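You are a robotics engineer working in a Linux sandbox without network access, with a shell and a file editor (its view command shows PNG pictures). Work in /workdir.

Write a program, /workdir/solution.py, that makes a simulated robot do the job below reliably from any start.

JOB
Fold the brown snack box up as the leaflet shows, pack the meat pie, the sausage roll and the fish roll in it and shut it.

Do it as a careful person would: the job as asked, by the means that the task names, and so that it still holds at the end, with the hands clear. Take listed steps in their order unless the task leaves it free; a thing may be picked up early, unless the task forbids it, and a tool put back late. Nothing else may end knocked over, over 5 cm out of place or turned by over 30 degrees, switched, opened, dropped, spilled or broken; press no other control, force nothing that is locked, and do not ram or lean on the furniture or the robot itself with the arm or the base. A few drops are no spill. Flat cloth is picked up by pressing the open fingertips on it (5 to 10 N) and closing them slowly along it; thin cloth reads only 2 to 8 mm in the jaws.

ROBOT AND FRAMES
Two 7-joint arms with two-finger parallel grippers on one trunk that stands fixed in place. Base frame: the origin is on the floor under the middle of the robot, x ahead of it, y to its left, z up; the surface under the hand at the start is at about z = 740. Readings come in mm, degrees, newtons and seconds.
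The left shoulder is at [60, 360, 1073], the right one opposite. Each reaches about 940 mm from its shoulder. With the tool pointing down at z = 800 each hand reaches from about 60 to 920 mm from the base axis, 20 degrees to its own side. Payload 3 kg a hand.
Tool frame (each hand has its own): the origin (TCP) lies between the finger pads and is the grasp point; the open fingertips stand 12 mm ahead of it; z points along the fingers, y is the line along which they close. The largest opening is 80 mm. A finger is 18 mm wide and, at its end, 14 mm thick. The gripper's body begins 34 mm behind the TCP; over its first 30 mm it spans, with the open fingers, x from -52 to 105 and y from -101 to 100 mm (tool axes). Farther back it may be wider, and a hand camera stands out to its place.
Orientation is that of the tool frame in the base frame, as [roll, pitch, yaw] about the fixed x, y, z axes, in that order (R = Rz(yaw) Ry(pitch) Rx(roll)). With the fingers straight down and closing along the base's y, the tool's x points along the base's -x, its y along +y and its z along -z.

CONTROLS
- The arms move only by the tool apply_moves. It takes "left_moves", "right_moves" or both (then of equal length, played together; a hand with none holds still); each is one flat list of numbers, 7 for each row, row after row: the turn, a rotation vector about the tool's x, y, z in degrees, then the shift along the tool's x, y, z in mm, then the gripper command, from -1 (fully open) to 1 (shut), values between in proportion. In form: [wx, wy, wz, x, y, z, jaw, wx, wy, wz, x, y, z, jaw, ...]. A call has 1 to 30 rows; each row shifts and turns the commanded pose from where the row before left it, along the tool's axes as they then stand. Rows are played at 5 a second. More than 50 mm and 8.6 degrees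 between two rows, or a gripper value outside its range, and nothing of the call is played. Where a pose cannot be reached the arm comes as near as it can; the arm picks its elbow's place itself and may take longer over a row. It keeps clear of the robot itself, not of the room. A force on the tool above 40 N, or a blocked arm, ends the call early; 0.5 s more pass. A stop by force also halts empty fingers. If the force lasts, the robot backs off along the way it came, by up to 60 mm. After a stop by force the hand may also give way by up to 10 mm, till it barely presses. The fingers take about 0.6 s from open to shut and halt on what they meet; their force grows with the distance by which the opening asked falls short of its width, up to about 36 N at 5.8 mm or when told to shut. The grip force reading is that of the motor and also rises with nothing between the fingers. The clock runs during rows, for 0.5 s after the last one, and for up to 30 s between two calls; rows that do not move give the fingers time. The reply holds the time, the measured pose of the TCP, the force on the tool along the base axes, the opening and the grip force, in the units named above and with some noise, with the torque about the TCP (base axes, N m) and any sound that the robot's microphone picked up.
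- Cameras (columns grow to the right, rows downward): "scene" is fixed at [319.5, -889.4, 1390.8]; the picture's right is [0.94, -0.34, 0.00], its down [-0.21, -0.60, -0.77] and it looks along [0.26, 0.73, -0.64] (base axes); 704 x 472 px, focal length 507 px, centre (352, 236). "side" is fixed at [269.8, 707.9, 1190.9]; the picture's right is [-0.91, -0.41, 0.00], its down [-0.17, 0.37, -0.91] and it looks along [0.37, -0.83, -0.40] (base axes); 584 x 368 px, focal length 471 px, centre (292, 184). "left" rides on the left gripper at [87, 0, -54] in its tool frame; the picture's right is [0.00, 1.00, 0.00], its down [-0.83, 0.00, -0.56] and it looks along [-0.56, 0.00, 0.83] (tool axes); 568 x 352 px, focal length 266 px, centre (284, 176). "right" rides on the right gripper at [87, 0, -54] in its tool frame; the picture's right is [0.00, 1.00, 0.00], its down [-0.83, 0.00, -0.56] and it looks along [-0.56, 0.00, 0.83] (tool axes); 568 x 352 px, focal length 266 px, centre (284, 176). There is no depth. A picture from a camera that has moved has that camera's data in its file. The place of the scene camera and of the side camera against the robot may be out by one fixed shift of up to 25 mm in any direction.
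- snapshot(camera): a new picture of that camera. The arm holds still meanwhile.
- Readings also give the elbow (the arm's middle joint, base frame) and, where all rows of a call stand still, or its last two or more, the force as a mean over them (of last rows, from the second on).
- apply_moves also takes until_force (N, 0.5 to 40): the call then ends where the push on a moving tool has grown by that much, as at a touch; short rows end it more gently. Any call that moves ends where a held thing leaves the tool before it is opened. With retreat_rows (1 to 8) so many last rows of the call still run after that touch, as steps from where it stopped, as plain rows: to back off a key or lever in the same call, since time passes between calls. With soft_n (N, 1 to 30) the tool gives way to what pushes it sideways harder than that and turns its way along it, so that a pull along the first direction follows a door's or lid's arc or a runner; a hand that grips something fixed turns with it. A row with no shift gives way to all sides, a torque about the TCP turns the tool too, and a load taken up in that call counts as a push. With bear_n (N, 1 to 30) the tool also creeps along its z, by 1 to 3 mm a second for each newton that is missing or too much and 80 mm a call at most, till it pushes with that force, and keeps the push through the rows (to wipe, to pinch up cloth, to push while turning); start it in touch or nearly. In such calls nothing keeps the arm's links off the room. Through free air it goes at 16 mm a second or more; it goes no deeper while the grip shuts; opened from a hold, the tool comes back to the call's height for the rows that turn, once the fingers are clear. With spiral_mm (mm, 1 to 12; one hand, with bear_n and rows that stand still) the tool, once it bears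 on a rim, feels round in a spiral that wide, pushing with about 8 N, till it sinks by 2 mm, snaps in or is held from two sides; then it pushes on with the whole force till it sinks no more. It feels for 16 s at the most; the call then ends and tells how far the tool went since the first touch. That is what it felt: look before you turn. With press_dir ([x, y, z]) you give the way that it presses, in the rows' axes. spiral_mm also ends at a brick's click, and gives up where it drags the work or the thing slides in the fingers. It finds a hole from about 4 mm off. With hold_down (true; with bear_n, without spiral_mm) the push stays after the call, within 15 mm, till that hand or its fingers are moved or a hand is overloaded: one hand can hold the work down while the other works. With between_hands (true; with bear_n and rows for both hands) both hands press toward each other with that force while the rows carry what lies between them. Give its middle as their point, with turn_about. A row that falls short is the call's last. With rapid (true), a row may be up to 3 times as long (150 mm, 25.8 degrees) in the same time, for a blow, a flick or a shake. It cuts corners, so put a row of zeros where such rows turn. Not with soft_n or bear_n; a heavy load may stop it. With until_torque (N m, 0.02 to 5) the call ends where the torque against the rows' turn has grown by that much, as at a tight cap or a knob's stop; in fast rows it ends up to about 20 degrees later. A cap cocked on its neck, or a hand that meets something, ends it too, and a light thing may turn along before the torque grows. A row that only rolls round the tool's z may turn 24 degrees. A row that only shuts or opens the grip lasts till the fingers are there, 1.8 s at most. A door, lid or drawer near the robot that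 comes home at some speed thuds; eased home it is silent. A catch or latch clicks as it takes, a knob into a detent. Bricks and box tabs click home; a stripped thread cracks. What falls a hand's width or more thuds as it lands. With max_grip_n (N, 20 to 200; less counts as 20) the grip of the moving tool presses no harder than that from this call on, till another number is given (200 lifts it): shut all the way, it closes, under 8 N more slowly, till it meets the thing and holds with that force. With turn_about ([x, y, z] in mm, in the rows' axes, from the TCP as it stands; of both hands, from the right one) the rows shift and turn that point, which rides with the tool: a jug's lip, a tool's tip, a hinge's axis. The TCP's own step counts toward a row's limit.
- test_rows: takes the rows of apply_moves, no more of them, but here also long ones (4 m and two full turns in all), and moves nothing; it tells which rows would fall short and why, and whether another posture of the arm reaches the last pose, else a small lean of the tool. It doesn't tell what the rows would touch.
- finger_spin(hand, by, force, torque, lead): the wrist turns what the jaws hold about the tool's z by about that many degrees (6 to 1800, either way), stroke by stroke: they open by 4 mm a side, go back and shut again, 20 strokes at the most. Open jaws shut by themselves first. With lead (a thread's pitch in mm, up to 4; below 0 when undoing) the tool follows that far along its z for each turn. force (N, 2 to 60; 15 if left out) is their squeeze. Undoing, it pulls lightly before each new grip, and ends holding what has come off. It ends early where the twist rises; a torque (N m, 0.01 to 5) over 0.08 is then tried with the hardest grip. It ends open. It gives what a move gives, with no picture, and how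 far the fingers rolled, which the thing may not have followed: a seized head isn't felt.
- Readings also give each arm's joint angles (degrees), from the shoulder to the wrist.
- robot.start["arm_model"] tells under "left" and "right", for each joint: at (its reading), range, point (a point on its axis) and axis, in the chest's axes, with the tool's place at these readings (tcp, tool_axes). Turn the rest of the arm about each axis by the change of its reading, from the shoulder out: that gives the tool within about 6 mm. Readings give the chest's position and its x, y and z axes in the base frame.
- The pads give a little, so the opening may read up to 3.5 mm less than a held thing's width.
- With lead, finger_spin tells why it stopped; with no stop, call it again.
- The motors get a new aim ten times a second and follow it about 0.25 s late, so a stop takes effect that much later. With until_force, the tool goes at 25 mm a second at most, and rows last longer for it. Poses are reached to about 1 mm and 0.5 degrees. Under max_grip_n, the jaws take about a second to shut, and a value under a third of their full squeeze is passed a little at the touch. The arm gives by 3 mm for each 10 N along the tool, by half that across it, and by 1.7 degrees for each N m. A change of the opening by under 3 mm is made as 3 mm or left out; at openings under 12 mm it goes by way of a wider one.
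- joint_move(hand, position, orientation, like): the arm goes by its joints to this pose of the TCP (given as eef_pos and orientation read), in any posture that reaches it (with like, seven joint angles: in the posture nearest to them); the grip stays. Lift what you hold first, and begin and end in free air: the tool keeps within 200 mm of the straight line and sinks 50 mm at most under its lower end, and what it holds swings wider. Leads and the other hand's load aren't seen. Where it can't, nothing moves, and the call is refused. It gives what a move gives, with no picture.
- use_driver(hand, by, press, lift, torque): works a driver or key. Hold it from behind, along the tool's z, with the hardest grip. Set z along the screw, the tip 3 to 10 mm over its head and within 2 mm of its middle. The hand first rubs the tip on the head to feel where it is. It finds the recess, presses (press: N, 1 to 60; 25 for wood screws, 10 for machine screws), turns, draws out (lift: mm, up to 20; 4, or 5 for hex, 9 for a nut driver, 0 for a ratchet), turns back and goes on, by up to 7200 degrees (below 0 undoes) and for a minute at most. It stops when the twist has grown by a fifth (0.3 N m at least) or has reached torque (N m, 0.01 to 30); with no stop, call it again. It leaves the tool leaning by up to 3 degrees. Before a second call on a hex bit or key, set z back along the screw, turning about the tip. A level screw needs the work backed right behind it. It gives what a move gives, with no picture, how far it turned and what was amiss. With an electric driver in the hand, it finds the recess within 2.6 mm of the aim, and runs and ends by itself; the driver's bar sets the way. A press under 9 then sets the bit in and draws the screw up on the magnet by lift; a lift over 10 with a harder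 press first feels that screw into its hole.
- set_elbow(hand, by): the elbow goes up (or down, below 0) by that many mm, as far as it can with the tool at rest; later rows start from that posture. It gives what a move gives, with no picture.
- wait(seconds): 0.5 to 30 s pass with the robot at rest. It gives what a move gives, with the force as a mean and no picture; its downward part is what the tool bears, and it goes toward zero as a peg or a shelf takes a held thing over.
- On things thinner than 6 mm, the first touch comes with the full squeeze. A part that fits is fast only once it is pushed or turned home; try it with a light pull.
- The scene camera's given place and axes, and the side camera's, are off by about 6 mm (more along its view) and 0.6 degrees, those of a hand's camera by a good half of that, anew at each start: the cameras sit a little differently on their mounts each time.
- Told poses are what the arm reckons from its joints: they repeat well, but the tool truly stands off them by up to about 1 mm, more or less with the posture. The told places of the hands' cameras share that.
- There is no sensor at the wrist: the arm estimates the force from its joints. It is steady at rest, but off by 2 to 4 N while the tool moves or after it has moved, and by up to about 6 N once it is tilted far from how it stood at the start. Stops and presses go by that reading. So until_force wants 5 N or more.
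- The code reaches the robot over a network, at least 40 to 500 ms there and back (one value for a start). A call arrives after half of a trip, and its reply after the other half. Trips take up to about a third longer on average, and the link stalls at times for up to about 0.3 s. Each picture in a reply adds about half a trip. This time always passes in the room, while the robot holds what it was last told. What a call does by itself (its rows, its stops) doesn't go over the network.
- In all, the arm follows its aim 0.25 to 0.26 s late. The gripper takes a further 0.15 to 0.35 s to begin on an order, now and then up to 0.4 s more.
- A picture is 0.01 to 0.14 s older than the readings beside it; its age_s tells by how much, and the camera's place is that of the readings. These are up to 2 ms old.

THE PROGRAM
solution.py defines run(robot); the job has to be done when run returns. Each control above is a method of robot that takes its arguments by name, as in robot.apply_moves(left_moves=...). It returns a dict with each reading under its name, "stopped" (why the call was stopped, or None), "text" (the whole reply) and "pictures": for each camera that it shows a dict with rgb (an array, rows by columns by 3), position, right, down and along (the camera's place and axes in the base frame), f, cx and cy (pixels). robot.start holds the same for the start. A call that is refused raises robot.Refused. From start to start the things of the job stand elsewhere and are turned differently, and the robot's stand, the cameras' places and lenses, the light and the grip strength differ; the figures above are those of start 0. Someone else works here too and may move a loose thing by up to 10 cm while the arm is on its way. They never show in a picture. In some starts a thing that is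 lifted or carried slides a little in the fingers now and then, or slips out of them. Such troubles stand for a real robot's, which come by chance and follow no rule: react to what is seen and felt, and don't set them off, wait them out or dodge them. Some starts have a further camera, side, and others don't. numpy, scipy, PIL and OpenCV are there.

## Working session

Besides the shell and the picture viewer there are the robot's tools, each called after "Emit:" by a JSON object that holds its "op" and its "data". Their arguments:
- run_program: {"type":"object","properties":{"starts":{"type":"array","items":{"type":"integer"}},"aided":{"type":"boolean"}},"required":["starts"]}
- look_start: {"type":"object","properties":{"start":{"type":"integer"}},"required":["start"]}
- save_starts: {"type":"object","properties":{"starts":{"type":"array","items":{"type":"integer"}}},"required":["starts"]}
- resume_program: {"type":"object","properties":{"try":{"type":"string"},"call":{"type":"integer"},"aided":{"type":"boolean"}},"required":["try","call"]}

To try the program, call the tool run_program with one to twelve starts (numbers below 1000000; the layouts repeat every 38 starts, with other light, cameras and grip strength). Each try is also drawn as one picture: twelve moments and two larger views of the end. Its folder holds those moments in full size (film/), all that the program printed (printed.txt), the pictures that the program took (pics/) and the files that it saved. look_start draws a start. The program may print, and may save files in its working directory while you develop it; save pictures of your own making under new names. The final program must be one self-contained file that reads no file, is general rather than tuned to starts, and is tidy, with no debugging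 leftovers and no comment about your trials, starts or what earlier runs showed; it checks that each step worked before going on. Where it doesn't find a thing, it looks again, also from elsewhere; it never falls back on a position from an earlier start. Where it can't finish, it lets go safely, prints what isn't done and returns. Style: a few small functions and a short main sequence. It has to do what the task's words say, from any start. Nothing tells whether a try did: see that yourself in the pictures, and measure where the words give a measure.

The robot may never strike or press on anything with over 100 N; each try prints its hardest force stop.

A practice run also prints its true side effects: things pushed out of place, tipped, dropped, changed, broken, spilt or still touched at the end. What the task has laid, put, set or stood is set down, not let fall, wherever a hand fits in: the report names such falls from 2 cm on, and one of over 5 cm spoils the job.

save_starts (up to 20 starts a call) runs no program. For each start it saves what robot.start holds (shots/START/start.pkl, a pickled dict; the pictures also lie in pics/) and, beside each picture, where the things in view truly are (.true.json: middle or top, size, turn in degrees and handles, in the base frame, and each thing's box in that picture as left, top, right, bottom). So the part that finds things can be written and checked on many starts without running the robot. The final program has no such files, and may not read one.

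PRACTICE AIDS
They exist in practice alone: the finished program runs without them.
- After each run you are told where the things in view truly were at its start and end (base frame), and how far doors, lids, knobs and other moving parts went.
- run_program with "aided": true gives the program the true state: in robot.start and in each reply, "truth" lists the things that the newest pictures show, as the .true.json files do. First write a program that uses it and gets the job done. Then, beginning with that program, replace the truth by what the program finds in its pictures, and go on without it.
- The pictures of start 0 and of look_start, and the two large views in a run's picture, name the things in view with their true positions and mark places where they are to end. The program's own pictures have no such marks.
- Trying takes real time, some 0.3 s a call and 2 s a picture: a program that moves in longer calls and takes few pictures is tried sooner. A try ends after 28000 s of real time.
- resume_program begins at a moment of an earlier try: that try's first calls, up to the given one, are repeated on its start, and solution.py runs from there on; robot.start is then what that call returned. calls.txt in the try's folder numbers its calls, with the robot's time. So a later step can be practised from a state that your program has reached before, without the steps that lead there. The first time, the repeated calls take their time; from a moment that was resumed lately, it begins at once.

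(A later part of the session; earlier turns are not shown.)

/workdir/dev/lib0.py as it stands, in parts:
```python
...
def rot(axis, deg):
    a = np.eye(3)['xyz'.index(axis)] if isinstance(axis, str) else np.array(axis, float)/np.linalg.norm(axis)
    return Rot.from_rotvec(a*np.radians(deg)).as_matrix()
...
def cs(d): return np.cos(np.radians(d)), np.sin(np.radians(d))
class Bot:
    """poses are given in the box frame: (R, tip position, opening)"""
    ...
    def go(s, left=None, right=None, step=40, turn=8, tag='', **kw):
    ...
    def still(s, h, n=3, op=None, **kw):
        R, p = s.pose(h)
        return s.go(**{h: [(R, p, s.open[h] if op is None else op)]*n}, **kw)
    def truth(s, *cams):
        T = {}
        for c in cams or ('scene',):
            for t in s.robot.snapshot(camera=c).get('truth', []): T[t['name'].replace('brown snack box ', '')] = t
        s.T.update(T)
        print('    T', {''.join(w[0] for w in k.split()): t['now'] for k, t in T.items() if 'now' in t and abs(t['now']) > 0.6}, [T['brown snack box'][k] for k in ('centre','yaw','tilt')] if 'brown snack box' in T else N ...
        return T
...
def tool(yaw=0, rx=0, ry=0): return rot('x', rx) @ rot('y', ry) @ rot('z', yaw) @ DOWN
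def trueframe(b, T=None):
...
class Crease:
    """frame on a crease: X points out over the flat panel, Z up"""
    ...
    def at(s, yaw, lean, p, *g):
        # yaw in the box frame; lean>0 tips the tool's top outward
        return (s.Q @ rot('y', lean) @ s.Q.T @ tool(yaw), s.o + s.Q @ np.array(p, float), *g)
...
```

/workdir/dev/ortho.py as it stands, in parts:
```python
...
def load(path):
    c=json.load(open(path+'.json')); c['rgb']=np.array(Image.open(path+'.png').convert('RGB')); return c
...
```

View /workdir/start0/pics/000_scene.png

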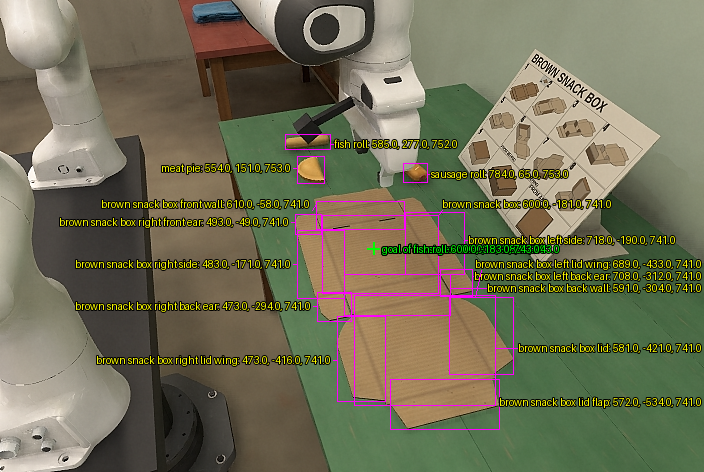

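```bash
cd /workdir; python3 -c "
from PIL import Image
import glob
for f in ['dev/l002.png','dev/l004.png','dev/l007.png','dev/l009.png','dev/l011.png']:
    print(f, Image.open(f).size)
"; ls runs/003_start0/pics | head -50; cat dev/ortho.py; cat dev/mont.py; python3 - <<'E'
import json
for t in json.load(open('/workdir/shots/18/pics/000_scene.true.json')): print(t)
E
```

```text
dev/l002.png (1704, 1056)
dev/l004.png (1704, 1056)
dev/l007.png (1704, 1056)
dev/l009.png (1704, 1056)
dev/l011.png (1704, 1056)
000_left.json
000_left.png
000_right.json
000_right.png
000_scene.json
000_scene.png
000_side.json
000_side.png
002_right.json
002_right.png
004_right.json
004_right.png
007_right.json
007_right.png
009_right.json
009_right.png
011_right.json
011_right.png
014_right.json
014_right.png
016_right.json
016_right.png
018_right.json
018_right.png
021_right.json
021_right.png
import json, numpy as np, cv2
from PIL import Image
def load(path):
    c=json.load(open(path+'.json')); c['rgb']=np.array(Image.open(path+'.png').convert('RGB')); return c
def project(c,P):
    d=P-np.array(c['position'])
    z=d@np.array(c['along'])
    return np.stack([c['cx']+c['f']*(d@np.array(c['right']))/z, c['cy']+c['f']*(d@np.array(c['down']))/z],-1)
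def ortho(c,centre,th,xr,yr,res,z):
    X,Y=np.meshgrid(np.arange(*xr,res),np.arange(*yr,res),indexing='ij')
    ct,st=np.cos(th),np.sin(th)
    P=np.stack([centre[0]+ct*X-st*Y,centre[1]+st*X+ct*Y,np.full_like(X,z)],-1)
    uv=project(c,P).astype(np.float32)-0.5
    return cv2.remap(c['rgb'],uv[...,0],uv[...,1],cv2.INTER_CUBIC)
if __name__=='__main__':
    for n,yr in (('014',(-400,240)),('016',(-20,240)),('018',(-260,60)),('021',(-400,-100))):
        c=load(f'runs/003_start0/pics/{n}_right')
        res=0.4 if n=='014' else 0.25
        xr=(-160,160)
        im=ortho(c,(600.4,-181),np.radians(-4.5),xr,yr,res,742.8).copy()
        for x in range(-160,160,20):
            r=int((x-xr[0])/res); cv2.line(im,(0,r),(im.shape[1],r),(255,255,255),1) if x%100==0 else cv2.line(im,(0,r),(15,r),(255,255,255),1); cv2.putText(im,str(x),(16,r),0,0.45,(255,255,0))
        for y in range(yr[0],yr[1],20):
            r=int((y-yr[0])/res); cv2.line(im,(r,0),(r,im.shape[0]),(255,255,255),1) if y%100==0 else cv2.line(im,(r,0),(r,15),(255,255,255),1); cv2.putText(im,str(y),(r,28),0,0.4,(255,255,0))
        Image.fromarray(im).save(f'dev/o{n}.png')
import sys,glob
from PIL import Image, ImageDraw
# usage: mont.py run pattern cols scale [first last] [crop l t r b]
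run=sorted(glob.glob('/workdir/runs/*'))[-1] if sys.argv[1]=='-' else glob.glob(f'/workdir/runs/{sys.argv[1]}*')[0]
fs=sorted(f for f in glob.glob(f'{run}/pics/*.png') if any(p in f.split('/')[-1] for p in sys.argv[2].split(',')))
if sys.argv[2]=='film': fs=sorted(glob.glob(f'{run}/film/*.png'))
cols=int(sys.argv[3]); sc=float(sys.argv[4])
if len(sys.argv)>6: fs=fs[int(sys.argv[5]):(int(sys.argv[6]) or None)]
ims=[]
for f in fs:
    im=Image.open(f).convert('RGB')
    if len(sys.argv)>7: im=im.crop(tuple(int(v) for v in sys.argv[7:11]))
    im=im.resize((int(im.width*sc),int(im.height*sc)),Image.LANCZOS); ImageDraw.Draw(im).text((2,2),f.split('/')[-1],fill=(255,255,0)); ims.append(im)
w=max(i.width for i in ims); h=max(i.height for i in ims)
W=Image.new('RGB',(w*cols,h*((len(ims)+cols-1)//cols)))
for i,im in enumerate(ims): W.paste(im,((i%cols)*w,(i//cols)*h))
W.save('/workdir/dev/t.png'); print(run,len(ims),W.size)
time_s
things
```

View /workdir/dev/l004.png

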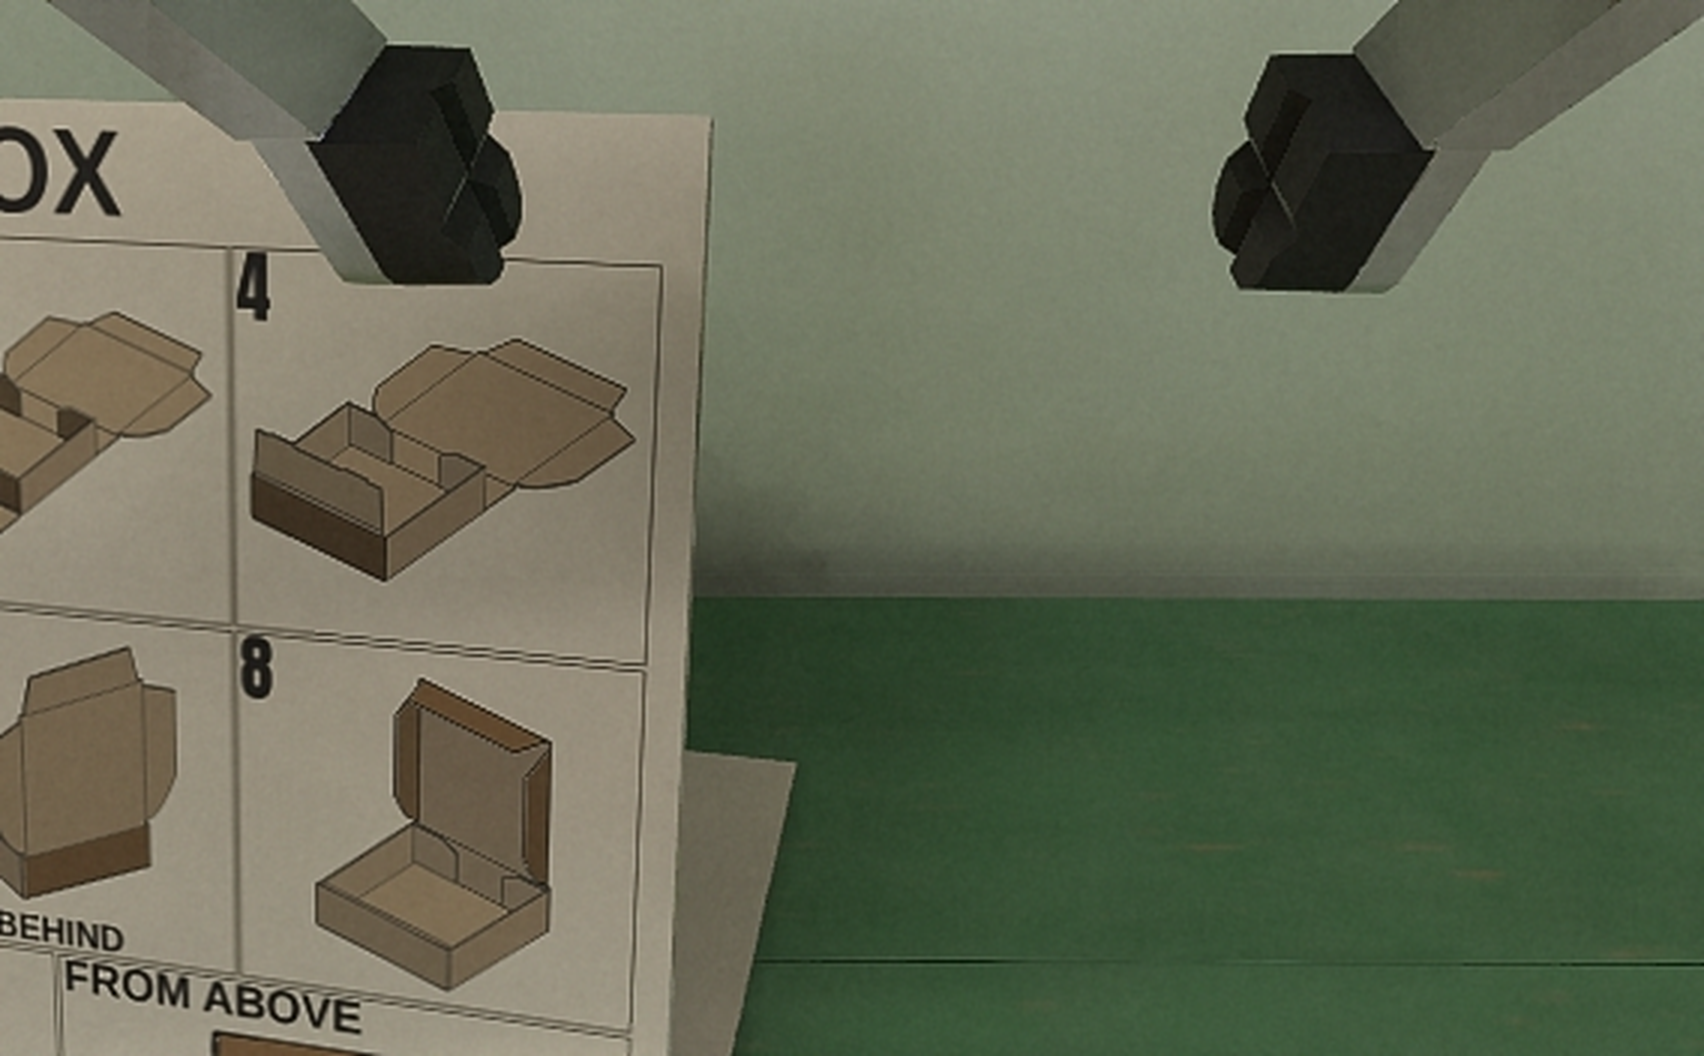

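View /workdir/dev/o014.png

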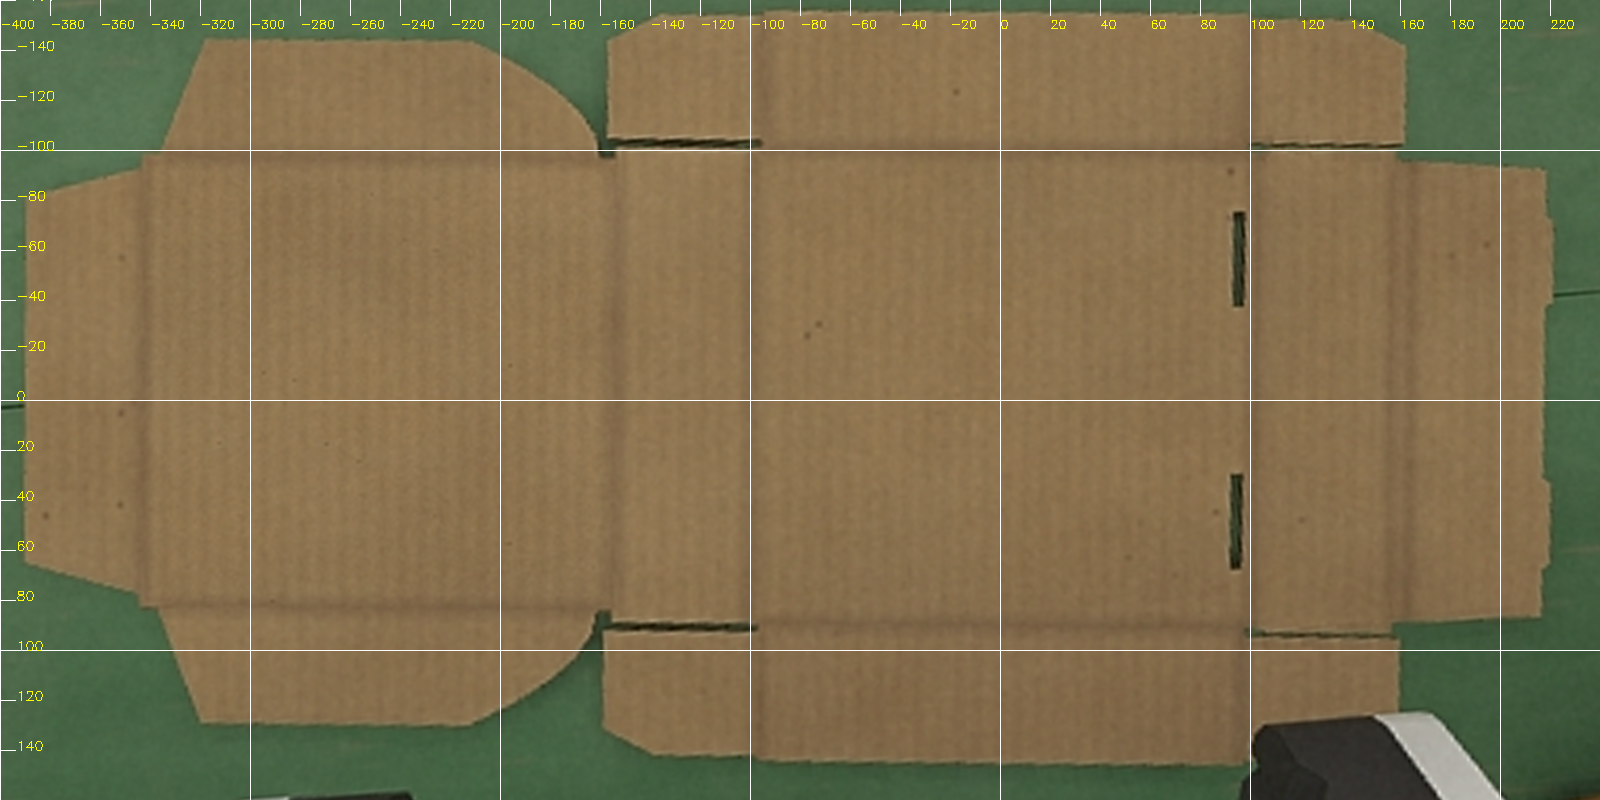

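```bash
cd /workdir; python3 - <<'E'
import json
for t in json.load(open('/workdir/shots/18/pics/000_scene.true.json'))['things']: print(t)
E
tail -60 runs/015_start18/printed.txt | cut -c1-220
```

```text
{'name': 'brown snack box', 'centre': [546.0, -108.0, 741.0], 'size': [183.0, 193.0, 3.0], 'yaw': 180.0, 'tilt': 0, 'foot_top_z': [740.0, 743.0], 'box': [277, 232, 400, 328]}
{'name': 'meat pie', 'centre': [449.0, 214.0, 753.0], 'size': [112.0, 57.0, 26.0], 'yaw': 61.0, 'tilt': 0, 'foot_top_z': [740.0, 766.0], 'box': [211, 193, 237, 228]}
{'name': 'brown snack box inside', 'top': [546.0, -110.0, 743.0], 'size': [156.0, 156.0], 'yaw': 180.0}
{'name': 'sausage roll', 'centre': [597.0, 192.0, 753.0], 'size': [105.0, 38.0, 27.0], 'yaw': 77.0, 'tilt': 0, 'foot_top_z': [740.0, 767.0], 'box': [269, 172, 296, 205]}
{'name': 'fish roll', 'centre': [654.0, 291.0, 752.0], 'size': [115.0, 30.0, 25.0], 'yaw': 3.0, 'tilt': 0, 'foot_top_z': [740.0, 765.0], 'box': [259, 147, 294, 172]}
{'name': 'brown snack box right side', 'centre': [428.0, -107.0, 741.0], 'moves': 'turns', 'axis': [0.01, 1.0, 0.0], 'pivot': [455.0, -107.0, 741.0], 'now': 0.0, 'shut_open': [90.0, 0.0], 'box': [257, 269, 328, 340]}
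{'name': 'brown snack box front wall', 'centre': [547.0, 15.0, 741.0], 'moves': 'turns', 'axis': [1.0, -0.01, 0.0], 'pivot': [547.0, -11.0, 741.0], 'now': -0.0, 'shut_open': [90.0, 0.0], 'box': [264, 219, 346, 268]}
{'name': 'brown snack box right front ear', 'centre': [429.0, 15.0, 741.0], 'handles': [[433.0, 38.0, 741.0]], 'moves': 'turns', 'axis': [1.0, -0.01, 0.0], 'pivot': [428.0, -14.0, 741.0], 'now': -0.0, 'shut_open': [90.0, 0.0], 'box': [248, 253, 277, 280]}
{'name': 'brown snack box back wall', 'centre': [545.0, -231.0, 741.0], 'moves': 'turns', 'axis': [-1.0, 0.01, 0.0], 'pivot': [545.0, -204.0, 741.0], 'now': -0.0, 'shut_open': [90.0, 0.0], 'box': [329, 285, 417, 346]}
{'name': 'brown snack box inner wall', 'centre': [547.0, 75.0, 741.0], 'handles': [[547.0, 93.0, 741.0]], 'moves': 'turns', 'axis': [1.0, -0.01, 0.0], 'pivot': [547.0, 49.0, 741.0], 'now': -0.0, 'shut_open': [90.0, 0.0], 'box': [254, 206, 330, 251]}
{'name': 'brown snack box wall top', 'centre': [547.0, 45.0, 741.0], 'moves': 'turns', 'axis': [1.0, -0.01, 0.0], 'pivot': [547.0, 42.0, 741.0], 'now': -0.0, 'shut_open': [90.0, 0.0], 'box': [264, 218, 332, 253]}
{'name': 'brown snack box left side', 'centre': [664.0, -109.0, 741.0], 'moves': 'turns', 'axis': [-0.01, -1.0, 0.0], 'pivot': [638.0, -108.0, 741.0], 'now': 0.0, 'shut_open': [90.0, 0.0], 'box': [348, 223, 419, 285]}
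{'name': 'brown snack box right back ear', 'centre': [427.0, -230.0, 741.0], 'handles': [[431.0, -252.0, 741.0]], 'moves': 'turns', 'axis': [-1.0, 0.01, 0.0], 'pivot': [427.0, -200.0, 741.0], 'now': 0.0, 'shut_open': [90.0, 0.0], 'box': [307, 327, 344, 358]}
{'name': 'brown snack box left front ear', 'centre': [665.0, 14.0, 741.0], 'handles': [[655.0, 37.0, 741.0]], 'moves': 'turns', 'axis': [1.0, -0.01, 0.0], 'pivot': [665.0, -15.0, 741.0], 'now': -0.0, 'shut_open': [90.0, 0.0], 'box': [333, 211, 365, 233]}
{'name': 'brown snack box left back ear', 'centre': [663.0, -231.0, 741.0], 'handles': [[653.0, -254.0, 741.0]], 'moves': 'turns', 'axis': [-1.0, 0.01, 0.0], 'pivot': [664.0, -202.0, 741.0], 'now': 0.0, 'shut_open': [90.0, 0.0], 'box': [401, 274, 433, 302]}
{'name': 'brown snack box lid', 'centre': [544.0, -349.0, 741.0], 'moves': 'turns', 'axis': [-1.0, 0.01, 0.0], 'pivot': [545.0, -257.0, 741.0], 'now': 0.0, 'shut_open': [90.0, 0.0], 'box': [347, 302, 479, 415]}
[5.6]  R p[-120.1  -30.2    4.4] e[-0.6 -0.2  0.1] F[ 1.3 -0.2  1.1] op 63.9 0.1
[8.8]  R p[-119.9  -29.9    2.2] e[-0.3  0.1  8.2] F[-6.2 -2.6 22.4] op 64.1 0.2
[10.0]  R p[-118.6  -30.1    2.4] e[0. 0. 0.] F[0.7 0.2 1.1] op 60.2 0.1 stopped in row 3 (right hand): the force on the tool passed its limit at 40 N (the readings are from after the stop); the commanded pose is now the
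[12.9]  R p[-111.4  -28.9   18.3] e[2.9 1.1 6.7] F[-2.1  0.1 22.8] op 48.3 0.0
    T {} [[544.0, -107.0, 741.0], 180.0, 0]
[14.7]  R p[-114.4  -30.    26.1] e[-0.1  0.  -0.5] F[1.1 0.7 2.6] op 50.5 0.0
[16.1]  R p[-118.8  -30.1   60.1] e[ 0.8 -0.1  0.1] F[ 0.4 -2.  -0.7] op 64.4 0.1
    T {} [[543.0, -107.0, 741.0], 180.0, 0]
frame [ 542.6 -107.5] -0.2
[18.0]  R p[-112.7  -30.    18.8] e[-0.1 -0.  -0.3] F[ 0.1 -0.9  0.1] op 78.5 0.1
[19.2]  R p[-112.5  -30.3    4.3] e[ 0.1 -0.3 -0.8] F[ 1.4 -0.9 -0.7] op 78.5 0.1
[22.5]  R p[-111.9  -30.2    2. ] e[ 0.7 -0.2  7.2] F[-5.3 -5.7 20. ] op 77.9 0.2
[24.8]  R p[-110.6  -28.9    2.4] e[2.  1.1 7.6] F[ 0.1 -2.  18.8] op 70.7 7.6
[27.7]  R p[-102.5  -28.9   20.5] e[2.6 1.1 6.4] F[-1.4 -1.1 18.4] op 58.8 0.1
    T {'rs': 4.8} [[540.0, -106.0, 741.0], 180.0, 0]
[29.5]  R p[-104.6  -30.1   28.7] e[ 0.6 -0.1 -0.4] F[-0.4  0.3  0. ] op 60.7 0.0
[30.9]  R p[-112.3  -30.    60. ] e[ 0.3 -0.   0. ] F[ 1.2 -0.9 -2. ] op 78.7 0.1
    T {'rs': 4.8} [[540.0, -107.0, 741.0], 180.0, 0]
frame [ 539.8 -106.8] 0.0
[32.4]  R p[-112.4  -30.    19.2] e[0.2 0.  0.1] F[ 0.2 -0.2  0. ] op 78.7 0.1
[33.6]  R p[-112.4  -30.     4.9] e[ 0.2  0.  -0.2] F[ 1.5 -0.5  0.2] op 78.7 0.1
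[36.8]  R p[-111.7  -29.9    2.1] e[0.9 0.1 7.3] F[-4.5 -4.1 18.8] op 77.9 0.1
[38.8]  R p[-110.2  -29.3    2.2] e[2.4 0.7 7.4] F[-0.5 -1.5 20.2] op 70.7 10.2
[41.8]  R p[-103.9  -28.8   21.7] e[1.3 1.2 7.6] F[-7.3 -2.2 25.9] op 63.2 5.1
    T {'rs': 44.7} [[538.0, -106.0, 741.0], -180.0, 0]
[43.6]  R p[-104.4  -29.8   29.1] e[ 0.8  0.2 -0. ] F[-0.9  0.9  1.6] op 61.0 0.1
[45.0]  R p[-112.3  -30.    59.9] e[ 0.3 -0.  -0.1] F[ 0.2 -0.9 -1.2] op 78.0 0.0
    T {'rs': 19.5} [[540.0, -106.0, 741.0], 180.0, 0]
frame [ 540.4 -106. ] -0.1
[50.8]  L p[64.4 70.  60.6] e[-0.6 -0.   0.6] F[ 0.7  0.9 -0.2] op 0.0 20.5 R p[-181.5   -9.6   60. ] e[-0.   0.4  0. ] F[ 1.8 -0.8 -1.7] op 0.0 19.7
[52.0]  L p[64.4 70.2  9.5] e[-0.6  0.2  0.5] F[ 0.6 -0.5 -1.1] op 0.0 20.6 R p[-161.6   -9.6    8. ] e[-0.1  0.4  0. ] F[ 0.1 -0.3 -2.6] op 0.0 19.7
[56.2]  L p[65.4 69.6  4.5] e[ 0.4 -0.4  9.5] F[-4.3  2.2 20.5] op 0.0 20.8
[58.1]  R p[-157.3   -9.7    4.8] e[0.2 0.3 0.3] F[ 0.4 -0.6 -3.1] op 0.0 19.5
[60.7]  R p[-147.9   -9.8    5.9] e[-0.   0.2  0.4] F[ 0.5 -1.2 -3.3] op 0.0 19.9
    T {'rs': 19.5} [[541.0, -106.0, 741.0], 180.0, 0]
[62.8]  R p[-141.6  -10.3   19. ] e[-1.5 -0.3 -0.4] F[-2.9 -2.1 -3.5] op 0.0 19.6
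    T {'rs': 31.5} [[542.0, -106.0, 741.0], -180.0, 0]
[64.7]  R p[-147.5   -9.2    8.7] e[-0.4  0.8  0.7] F[ 1.  -0.5 -1.8] op 0.0 20.5
    T {'rs': 21.0} [[542.0, -106.0, 741.0], -180.0, 0]
[68.1]  R p[-122.9  -10.1   31.4] e[-2.1 -0.1 -0.1] F[-4.5 -2.7 -2.7] op 0.0 20.0
    T {'rs': 54.6} [[545.0, -107.0, 741.0], -179.0, 0]
[70.5]  R p[-142.9   -9.6   16.2] e[-0.1  0.4  0. ] F[ 0.1 -0.5 -2. ] op 0.0 20.5
    T {'rs': 25.3} [[545.0, -108.0, 741.0], -179.0, 0]
[74.9]  R p[-103.3   -9.8   38.3] e[-1.5  0.2 -0.4] F[-3.   0.1 -1.1] op 0.0 20.1
    T {'rs': 80.4} [[546.0, -109.0, 741.0], -178.0, 0]
[77.3]  R p[-124.3   -9.6   30.3] e[-0.   0.4 -0. ] F[ 1.5 -1.9 -0.7] op 0.0 19.8
    T {'rs': 51.0} [[546.0, -109.0, 741.0], -178.0, 0]
[80.9]  R p[-93.1  -9.8  38.4] e[-1.   0.2  0.5] F[-4.1  0.6  3.4] op 0.0 19.4
    T {'rs': 92.7} [[547.0, -110.0, 741.0], -177.0, 0]
[83.3]  R p[-114.7   -9.9   35.2] e[0.1 0.1 0.2] F[ 2.  -1.  -2.5] op 0.0 19.8
    T {'rs': 62.8} [[548.0, -110.0, 741.0], -177.0, 0]
[86.9]  R p[-83.9  -8.6  35.9] e[-0.5  1.4  2.2] F[-4.5 -0.   3.5] op 0.0 19.8
    T {'rs': 107.1} [[548.0, -110.0, 741.0], -177.0, 0]
[89.3]  R p[-105.2  -10.    38.1] e[-0.1  0.  -0.1] F[ 2.  -2.2 -3.5] op 0.0 20.0
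    T {'rs': 75.5} [[548.0, -110.0, 741.0], -177.0, 0]
[92.7]  R p[-79.2  -8.8  31.5] e[-0.8  1.2  1.7] F[-2.6  0.7  4.7] op 0.0 19.4
    T {'rs': 117.1} [[548.0, -110.0, 741.0], -177.0, 0]
[95.0]  R p[-98.6  -9.5  38.6] e[-0.1  0.5 -0.2] F[ 1.4 -1.2 -1.7] op 0.0 20.0
    T {'rs': 84.0} [[549.0, -111.0, 741.0], -177.0, 0]
    T {'rs': 83.9} [[549.0, -111.0, 741.0], -176.0, 0]
```

```bash
cd /workdir; cut -c1-130 runs/015_start18/calls.txt | sed -n 25,45p
cat > dev/e6.py <<'E'
def onwall(C, yaw, phi, r, g, lean=None, dz=0, along=0):
    c, s_ = cs(phi)
    return C.at(yaw, 90-phi if lean is None else lean, [r*c, along, 1.35+r*s_+dz], g)
def run(robot):
    b = Bot(robot); T = b.truth('right', 'scene'); trueframe(b, T)
    C = Crease(-91.5, -30, 180)
    b.go(right=[C.at(90, 28, [60, 0, 60], 24), C.at(90, 28, [49, 0, 24], 24)])
    b.go(right=C.at(90, 28, [44, 0, 15], 24), step=2); b.truth('right')
    b.still('right', 5, op=12); b.truth('right')
    b.still('right', 5, op=0); b.truth('right')
    for ph in (30, 45, 62):
        b.go(right=onwall(C, 90, ph, 43, 0, lean=28), step=2); b.truth('right')
    b.go(right=[onwall(C, 90, a, 43, 0) for a in range(62, 91, 4)], step=4); b.truth('right', 'scene')
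    b.still('right', 4, op=30); b.truth('right')
    b.go(right=onwall(C, 90, 70, 34, 30), step=4)
    b.still('right', 5, op=0); b.truth('right')
    lo = 70
    for hi in (90, 105, 115, 122):
        b.go(right=[onwall(C, 90, a, 35, 0, dz=-2) for a in np.arange(lo, hi, 4)]+[onwall(C, 90, hi, 35, 0, dz=-2)], step=4); b.truth('right'); lo = hi
    b.truth('scene')
    b.go(right=[onwall(C, 90, a, 35, 0, dz=-1) for a in np.arange(hi, 89, -4)], step=4); b.truth('right')
    b.still('right', 4, op=30); b.truth('right', 'scene')
E
cat dev/lib0.py dev/e6.py > solution.py
```

```text
25 38.8 s apply_moves
26 41.8 s apply_moves
27 41.9 s snapshot
28 43.6 s apply_moves
29 45.0 s apply_moves
30 45.2 s snapshot
31 45.3 s snapshot
32 50.8 s apply_moves
33 52.0 s apply_moves
34 56.2 s apply_moves
35 58.1 s apply_moves
36 60.7 s apply_moves
37 60.9 s snapshot
38 62.8 s apply_moves
39 62.9 s snapshot
40 64.7 s apply_moves
41 64.8 s snapshot
42 68.1 s apply_moves
43 68.2 s snapshot
44 70.5 s apply_moves
45 70.6 s snapshot
```

Emit:
{"op": "resume_program", "data": {"try": "015_start18", "call": 29, "aided": true}}

```text
start 18: the program ran to its end; ended at 81 s after 37 calls; force stops 1, the hardest at 40 N; side effects: none; picture: runs/016_start18/film.png
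truly, at the start (base frame, mm): brown snack box middle [546.0, -108.0, 741.0], turned 180.0 degrees; meat pie middle [449.0, 214.0, 753.0], turned 61.0 degrees; brown snack box inside top [546.0, -110.0, 743.0], turned 180.0 degrees; sausage roll middle [597.0, 192.0, 753.0], turned 77.0 degrees; fish roll middle [654.0, 291.0, 752.0], turned 3.0 degrees; brown snack box right side middle [428.0, -107.0, 741.0], turned to 0.0 degrees (shut 90.0, open 0.0); brown snack box front wall middle [547.0, 15.0, 741.0], turned to -0.0 degrees (shut 90.0, open 0.0); brown snack box right front ear middle [429.0, 15.0, 741.0], turned to -0.0 degrees (shut 90.0, open 0.0); brown snack box back wall middle [545.0, -231.0, 741.0], turned to -0.0 degrees (shut 90.0, open 0.0); brown snack box inner wall middle [547.0, 75.0, 741.0], turned to -0.0 degrees (shut 90.0, open 0.0); brown snack box wall top middle [547.0, 45.0, 741.0], turned to -0.0 degrees (shut 90.0, open 0.0); brown snack box left side middle [664.0, -109.0, 741.0], turned to 0.0 degrees (shut 90.0, open 0.0); brown snack box right back ear middle [427.0, -230.0, 741.0], turned to 0.0 degrees (shut 90.0, open 0.0); brown snack box left front ear middle [665.0, 14.0, 741.0], turned to -0.0 degrees (shut 90.0, open 0.0); brown snack box left back ear middle [663.0, -231.0, 741.0], turned to 0.0 degrees (shut 90.0, open 0.0); brown snack box lid middle [544.0, -349.0, 741.0], turned to 0.0 degrees (shut 90.0, open 0.0)
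truly, at the end (base frame, mm): brown snack box middle [582.0, -105.0, 742.0], turned -180.0 degrees; meat pie middle [449.0, 214.0, 753.0], turned 61.0 degrees; brown snack box inside top [582.0, -107.0, 743.0], turned -180.0 degrees; sausage roll middle [597.0, 192.0, 753.0], turned 77.0 degrees; fish roll middle [654.0, 291.0, 752.0], turned 3.0 degrees; brown snack box right side middle [465.0, -106.0, 751.0], turned to 20.2 degrees (shut 90.0, open 0.0); brown snack box right back ear middle [466.0, -228.0, 751.0], turned to 0.0 degrees (shut 90.0, open 0.0); brown snack box right front ear middle [465.0, 17.0, 751.0], turned to -0.1 degrees (shut 90.0, open 0.0); brown snack box back wall middle [582.0, -229.0, 742.0], turned to 0.1 degrees (shut 90.0, open 0.0); brown snack box front wall middle [581.0, 18.0, 742.0], turned to -0.1 degrees (shut 90.0, open 0.0); brown snack box right lid wing middle [475.0, -351.0, 742.0], turned to 0.0 degrees (shut 90.0, open 0.0); brown snack box wall top middle [581.0, 48.0, 742.0], turned to -0.0 degrees (shut 90.0, open 0.0); brown snack box inner wall middle [581.0, 77.0, 742.0], turned to -0.0 degrees (shut 90.0, open 0.0); brown snack box lid middle [583.0, -347.0, 742.0], turned to -0.1 degrees (shut 90.0, open 0.0); brown snack box left side middle [700.0, -105.0, 742.0], turned to 1.3 degrees (shut 90.0, open 0.0); brown snack box left back ear middle [700.0, -227.0, 742.0], turned to 0.0 degrees (shut 90.0, open 0.0)
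truly, parts that move: brown snack box right side turns from 90 (shut) to 0 (open) degrees: 0 at the start, 0 to 44.7 on the way, 20.2 at the end; brown snack box front wall turns from 90 (shut) to 0 (open) degrees: -0 at the start, -0.1 to 0.1 on the way, -0.1 at the end; brown snack box right front ear turns from 90 (shut) to 0 (open) degrees: -0 at the start, -0.1 to -0 on the way, -0.1 at the end; brown snack box back wall turns from 90 (shut) to 0 (open) degrees: -0 at the start, -0 to 0.1 on the way, 0.1 at the end; brown snack box inner wall turns from 90 (shut) to 0 (open) degrees: -0 at the start, -0 to -0 on the way, -0 at the end; brown snack box wall top turns from 90 (shut) to 0 (open) degrees: -0 at the start, -0 to -0 on the way, -0 at the end; brown snack box left side turns from 90 (shut) to 0 (open) degrees: 0 at the start, 0 to 1.7 on the way, 1.3 at the end; brown snack box right back ear turns from 90 (shut) to 0 (open) degrees: 0 at the start, 0 to 0.1 on the way, 0 at the end
    T {'rs': 19.5} [[540.0, -106.0, 741.0], 180.0, 0]
frame [ 540.4 -106. ] -0.1
[47.2]  R p[-139.8  -30.5   24. ] e[ 0.7 -0.5  0. ] F[ 0.5 -1.6 -1.8] op 24.1 0.1
[49.0]  R p[-135.5  -29.6   14.7] e[ 0.   0.4 -0.3] F[ 1.8 -1.4 -0.7] op 24.1 0.1
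    T {'rs': 19.5} [[540.0, -106.0, 741.0], 180.0, 0]
[51.2]  R p[-135.5  -29.6   14.8] e[ 0.   0.4 -0.2] F[ 1.7 -1.3 -0.7] op 12.1 0.0
    T {'rs': 19.5} [[540.0, -106.0, 741.0], 180.0, 0]
[53.4]  R p[-135.2  -29.6   16.5] e[0.3 0.4 1.5] F[ 0.4 -2.6  2.7] op 7.1 26.5
    T {'rs': 20.5} [[540.0, -106.0, 741.0], -180.0, 0]
[55.4]  R p[-128.4  -29.9   23.7] e[0.3 0.1 0.8] F[ 1.7  0.4 -1.8] op 5.4 25.6
    T {'rs': 29.2} [[544.0, -106.0, 741.0], -180.0, 0]
[57.4]  R p[-121.6  -29.3   31.7] e[ 0.3  0.7 -0.1] F[ 2.  -1.7 -3.9] op 4.4 25.3
    T {'rs': 35.5} [[548.0, -105.0, 743.0], -180.0, 1]
[59.6]  R p[-111.4  -30.1   39.5] e[ 0.2 -0.1  0.2] F[ 0.5 -0.7 -3.8] op 4.2 25.7
    T {'rs': 35.9, 'ls': 1.1} [[557.0, -106.0, 747.0], -180.0, 2]
[62.0]  R p[-91.5 -29.9  44.3] e[ 0.   0.1 -0. ] F[-0.   1.2 -0.6] op 5.4 25.8
    T {'rs': 43.3, 'ls': 1.7} [[575.0, -105.0, 746.0], -180.0, 3]
[64.2]  R p[-91.5 -29.9  44.5] e[-0.   0.1  0.2] F[ 0.3  0.6 -0.8] op 29.6 0.0
    T {'rs': 20.2, 'ls': 1.3} [[582.0, -105.0, 742.0], -180.0, 0]
[66.5]  R p[-102.9  -30.3   33.3] e[ 0.2 -0.3  0. ] F[ 1.  -0.6 -3.4] op 29.6 0.1
[68.5]  R p[-103.7  -29.5   33.1] e[-0.6  0.5 -0.2] F[ 0.8 -1.  -2.8] op 0.0 20.1
    T {'rs': 20.2, 'ls': 1.3} [[582.0, -105.0, 742.0], -180.0, 0]
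[70.6]  R p[-91.9 -29.9  34.7] e[-0.4  0.1  0.4] F[-0.4 -0.7 -0.4] op 0.0 20.5
    T {'rs': 20.2, 'ls': 1.3} [[582.0, -105.0, 742.0], -180.0, 0]
[72.4]  R p[-82.5 -29.4  33. ] e[-0.   0.6 -0.1] F[-0.1 -0.5  0.7] op 0.0 20.2
    T {'rs': 20.2, 'ls': 1.3} [[582.0, -105.0, 742.0], -180.0, 0]
[74.0]  R p[-76.8 -29.3  31.4] e[-0.1  0.7  0.4] F[-0.   0.5  1.6] op 0.0 20.3
    T {'rs': 20.2, 'ls': 1.3} [[582.0, -105.0, 742.0], -180.0, 0]
[75.4]  R p[-72.7 -29.8  29.4] e[0.2 0.2 0.4] F[0.9 0.4 2.5] op 0.0 20.7
    T {'rs': 20.2, 'ls': 1.3} [[582.0, -105.0, 742.0], -180.0, 0]
    T {'rs': 20.2, 'ls': 1.3} [[582.0, -105.0, 742.0], -180.0, 0]
[78.2]  R p[-91.2 -29.4  35.9] e[0.3 0.6 0.6] F[ 1.1 -0.3 -1.7] op 0.0 20.7
    T {'rs': 20.2, 'ls': 1.3} [[582.0, -105.0, 742.0], -180.0, 0]
[80.2]  R p[-91.6 -29.8  35.9] e[-0.1  0.2  0.6] F[ 1.2  0.  -1.7] op 29.9 0.0
    T {'rs': 20.2, 'ls': 1.3} [[582.0, -105.0, 742.0], -180.0, 0]
```

```bash
cd /workdir; cat > dev/lib1.py <<'E'
class Edge:
    """a crease with its frame: X out over the flat panel, Y along the crease, Z up"""
    def __init__(s, x, y, psi, yaw, L):
        s.o = np.array([x, y, 0.]); s.Q = rot('z', psi); s.yaw = yaw; s.L = L
    def put(s, x, z, lean=0, roll=0, psi=0, side=0, g=0, y=0, lead=9):
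        R = rot('y', lean) @ rot('x', roll) @ rot('z', psi); k = side*(g/2+7)
        p = np.array([x, y+k, z]) - R @ np.array([-lead, k, 0])
        return s.Q @ R @ s.Q.T @ tool(s.yaw), s.o + s.Q @ p, g
    def on(s, phi, lean, bite, **kw):
        """finger side against the panel at angle phi, the tip corner `bite` below its edge"""
        c, sn = cs(phi); e = np.array([s.L*c + 1.35*sn, 1.35 + s.L*sn - 1.35*c])
        a, b_ = cs(max(phi, 90-lean))
        return s.put(e[0]-bite*a, e[1]-bite*b_, lean, **kw)
def hold(b, h, R, x, y, press=9, g=0):
    b.go(**{h: [(R, [x, y, 70], g), (R, [x, y, 8], g)]})
    b.go(**{h: (R, [x, y, 4.5-press], g)}, step=0.8)
def walk(b, h, E, g=40, bite=3, show=True):
    L = E.L
    b.go(**{h: [E.put(L+6, 50, 0, -1, 4, 1, g), E.put(L+6, 4, 0, -1, 4, 1, g)]})
    b.go(**{h: [E.put(L+4, -1.5, 0, -1, 4, 1, g), E.put(L-bite, -1.5, 0, -1, 4, 1, g)]}, step=0.8)
    b.go(**{h: E.put(L-bite, 7, 0, 7, 4, 1, g)}, step=2)
    if show: b.truth(h)
    b.go(**{h: E.put(L-bite-0.5, 0.5, 0, 7, -4, -1, g)}, step=2, turn=3)
    if show: b.truth(h)
E
cat > dev/e7.py <<'E'
def run(robot):
    b = Bot(robot); trueframe(b)
    E = Edge(-91.5, -45, 180, 0, 53.2)
    RH = tool(180, rx=-12)
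    b.go(left=[(tool(-90), [40, 250, 220], 0), (RH, [25, 55, 90], 0)], right=E.put(60, 90, g=40))
    hold(b, 'left', RH, 25, 55)
    walk(b, 'right', E)
    b.go(right=[E.put(53.2*cs(a)[0]-3, 53.2*cs(a)[1]-5, a, 7-a/4, -4+a/8, -1, 40) for a in (10, 15, 20, 25)], step=3); b.truth('right')
    b.go(right=[E.on(a, 25, 10, g=40) for a in range(35, 91, 5)], step=5); b.truth('right')
    b.go(right=[E.on(a, 25, 10, g=40) for a in range(95, 126, 5)], step=5); b.truth('right')
    b.go(right=[E.on(a, 25, 10, g=40) for a in range(120, 74, -5)], step=8); b.truth('right', 'scene')
E
cat dev/lib0.py dev/lib1.py dev/e7.py > solution.py
```

```text
(no output)
```

Emit:
{"op": "run_program", "data": {"starts": [18], "aided": true}}

```text
start 18: the program ran to its end; ended at 30 s after 18 calls; force stops 0; side effects: snack box is still touched; picture: runs/017_start18/film.png
truly, at the start (base frame, mm): brown snack box middle [546.0, -108.0, 741.0], turned 180.0 degrees; meat pie middle [449.0, 214.0, 753.0], turned 61.0 degrees; brown snack box inside top [546.0, -110.0, 743.0], turned 180.0 degrees; sausage roll middle [597.0, 192.0, 753.0], turned 77.0 degrees; fish roll middle [654.0, 291.0, 752.0], turned 3.0 degrees; brown snack box right side middle [428.0, -107.0, 741.0], turned to 0.0 degrees (shut 90.0, open 0.0); brown snack box front wall middle [547.0, 15.0, 741.0], turned to -0.0 degrees (shut 90.0, open 0.0); brown snack box right front ear middle [429.0, 15.0, 741.0], turned to -0.0 degrees (shut 90.0, open 0.0); brown snack box back wall middle [545.0, -231.0, 741.0], turned to -0.0 degrees (shut 90.0, open 0.0); brown snack box inner wall middle [547.0, 75.0, 741.0], turned to -0.0 degrees (shut 90.0, open 0.0); brown snack box wall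 top middle [547.0, 45.0, 741.0], turned to -0.0 degrees (shut 90.0, open 0.0); brown snack box left side middle [664.0, -109.0, 741.0], turned to 0.0 degrees (shut 90.0, open 0.0); brown snack box right back ear middle [427.0, -230.0, 741.0], turned to 0.0 degrees (shut 90.0, open 0.0); brown snack box left front ear middle [665.0, 14.0, 741.0], turned to -0.0 degrees (shut 90.0, open 0.0); brown snack box left back ear middle [663.0, -231.0, 741.0], turned to 0.0 degrees (shut 90.0, open 0.0); brown snack box lid middle [544.0, -349.0, 741.0], turned to 0.0 degrees (shut 90.0, open 0.0)
truly, at the end (base frame, mm): brown snack box middle [549.0, -109.0, 741.0], turned -180.0 degrees; meat pie middle [449.0, 214.0, 753.0], turned 61.0 degrees; brown snack box inside top [549.0, -111.0, 743.0], turned -180.0 degrees; sausage roll middle [597.0, 192.0, 753.0], turned 77.0 degrees; fish roll middle [654.0, 291.0, 752.0], turned 3.0 degrees; brown snack box right side middle [431.0, -109.0, 741.0], turned to 0.0 degrees (shut 90.0, open 0.0); brown snack box front wall middle [548.0, 14.0, 741.0], turned to 0.0 degrees (shut 90.0, open 0.0); brown snack box right back ear middle [431.0, -232.0, 742.0], turned to 0.0 degrees (shut 90.0, open 0.0); brown snack box wall top middle [548.0, 44.0, 742.0], turned to -0.0 degrees (shut 90.0, open 0.0); brown snack box left side middle [667.0, -108.0, 741.0], turned to 0.0 degrees (shut 90.0, open 0.0); brown snack box left front ear middle [666.0, 14.0, 742.0], turned to 0.0 degrees (shut 90.0, open 0.0); brown snack box inner wall middle [548.0, 74.0, 742.0], turned to -0.0 degrees (shut 90.0, open 0.0); brown snack box back wall middle [549.0, -232.0, 741.0], turned to 0.0 degrees (shut 90.0, open 0.0); brown snack box right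 front ear middle [430.0, 13.0, 741.0], turned to 0.0 degrees (shut 90.0, open 0.0); brown snack box left back ear middle [667.0, -231.0, 742.0], turned to 0.0 degrees (shut 90.0, open 0.0); brown snack box right lid wing middle [442.0, -354.0, 742.0], turned to 0.0 degrees (shut 90.0, open 0.0)
truly, parts that move: brown snack box right side turns from 90 (shut) to 0 (open) degrees: 0 at the start, 0 to 0.8 on the way, 0 at the end; brown snack box front wall turns from 90 (shut) to 0 (open) degrees: -0 at the start, -0 to -0 on the way, 0 at the end; brown snack box right front ear turns from 90 (shut) to 0 (open) degrees: -0 at the start, -0 to -0 on the way, 0 at the end; brown snack box back wall turns from 90 (shut) to 0 (open) degrees: -0 at the start, -0 to -0 on the way, 0 at the end; brown snack box inner wall turns from 90 (shut) to 0 (open) degrees: -0 at the start, -0 to -0 on the way, -0 at the end; brown snack box wall top turns from 90 (shut) to 0 (open) degrees: -0 at the start, -0 to -0 on the way, -0 at the end; brown snack box left side turns from 90 (shut) to 0 (open) degrees: 0 at the start, 0 to 0 on the way, 0 at the end; brown snack box right back ear turns from 90 (shut) to 0 (open) degrees: 0 at the start, 0 to 0 on the way, 0 at the end
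frame [ 546.2 -107.6] -0.5
[5.4]  L p[25.2 55.5 89.8] e[ 0.2  0.5 -0.2] F[1.4 2.7 0. ] op 0.0 20.3 R p[-160.9  -44.7   90.5] e[-0.4  0.3  0.5] F[ 0.7 -1.  -0.3] op 40.0 0.0
[6.7]  L p[25.2 54.9  8.3] e[ 0.2 -0.1  0.3] F[ 0.5  0.  -0.2] op 0.0 20.2
[10.5]  L p[25.3 55.1  3.8] e[0.3 0.1 8.3] F[-5.6  4.4 19.7] op 0.0 20.0
[11.7]  R p[-162.2  -45.6    4.8] e[-0.7  0.1  0.3] F[ 0.8 -1.1  0. ] op 40.0 0.1
[15.8]  R p[-155.3  -45.8    1. ] e[-2.8 -0.1  2. ] F[-6.8  1.4  7.8] op 39.6 0.0
[17.1]  R p[-152.5  -45.9    4.8] e[ 0.1 -0.1  1. ] F[-1.1 -1.4  2.3] op 40.0 0.0
    T {'rs': 0.8} [[547.0, -108.0, 741.0], 180.0, 0]
[18.5]  R p[-154.4  -44.9    4.7] e[-2.3 -0.8  1. ] F[-3.7 -2.5  4.2] op 39.3 0.1
    T {'rs': 0.7} [[547.0, -108.0, 741.0], 180.0, 0]
[20.9]  R p[-145.9  -45.4   14.3] e[-0.5 -0.6  0.5] F[ 1.1 -0.9 -2.5] op 40.0 0.1
    T {} [[549.0, -109.0, 741.0], -180.0, 0]
[24.3]  R p[-101.7  -45.1   40.4] e[-0.7 -0.1 -0.3] F[ 0.4 -0.2 -2.1] op 40.0 0.1
    T {} [[549.0, -109.0, 741.0], -180.0, 0]
[26.5]  R p[-76.5 -44.8  34.1] e[-0.6  0.2  0.4] F[ 1.1 -0.7 -1.6] op 40.0 0.0
    T {} [[549.0, -109.0, 741.0], -180.0, 0]
[29.3]  R p[-112.8  -45.    39.2] e[-0.7 -0.   0.3] F[ 1.6 -2.1 -2.5] op 40.0 0.1
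    T {} [[549.0, -109.0, 741.0], -180.0, 0]
```

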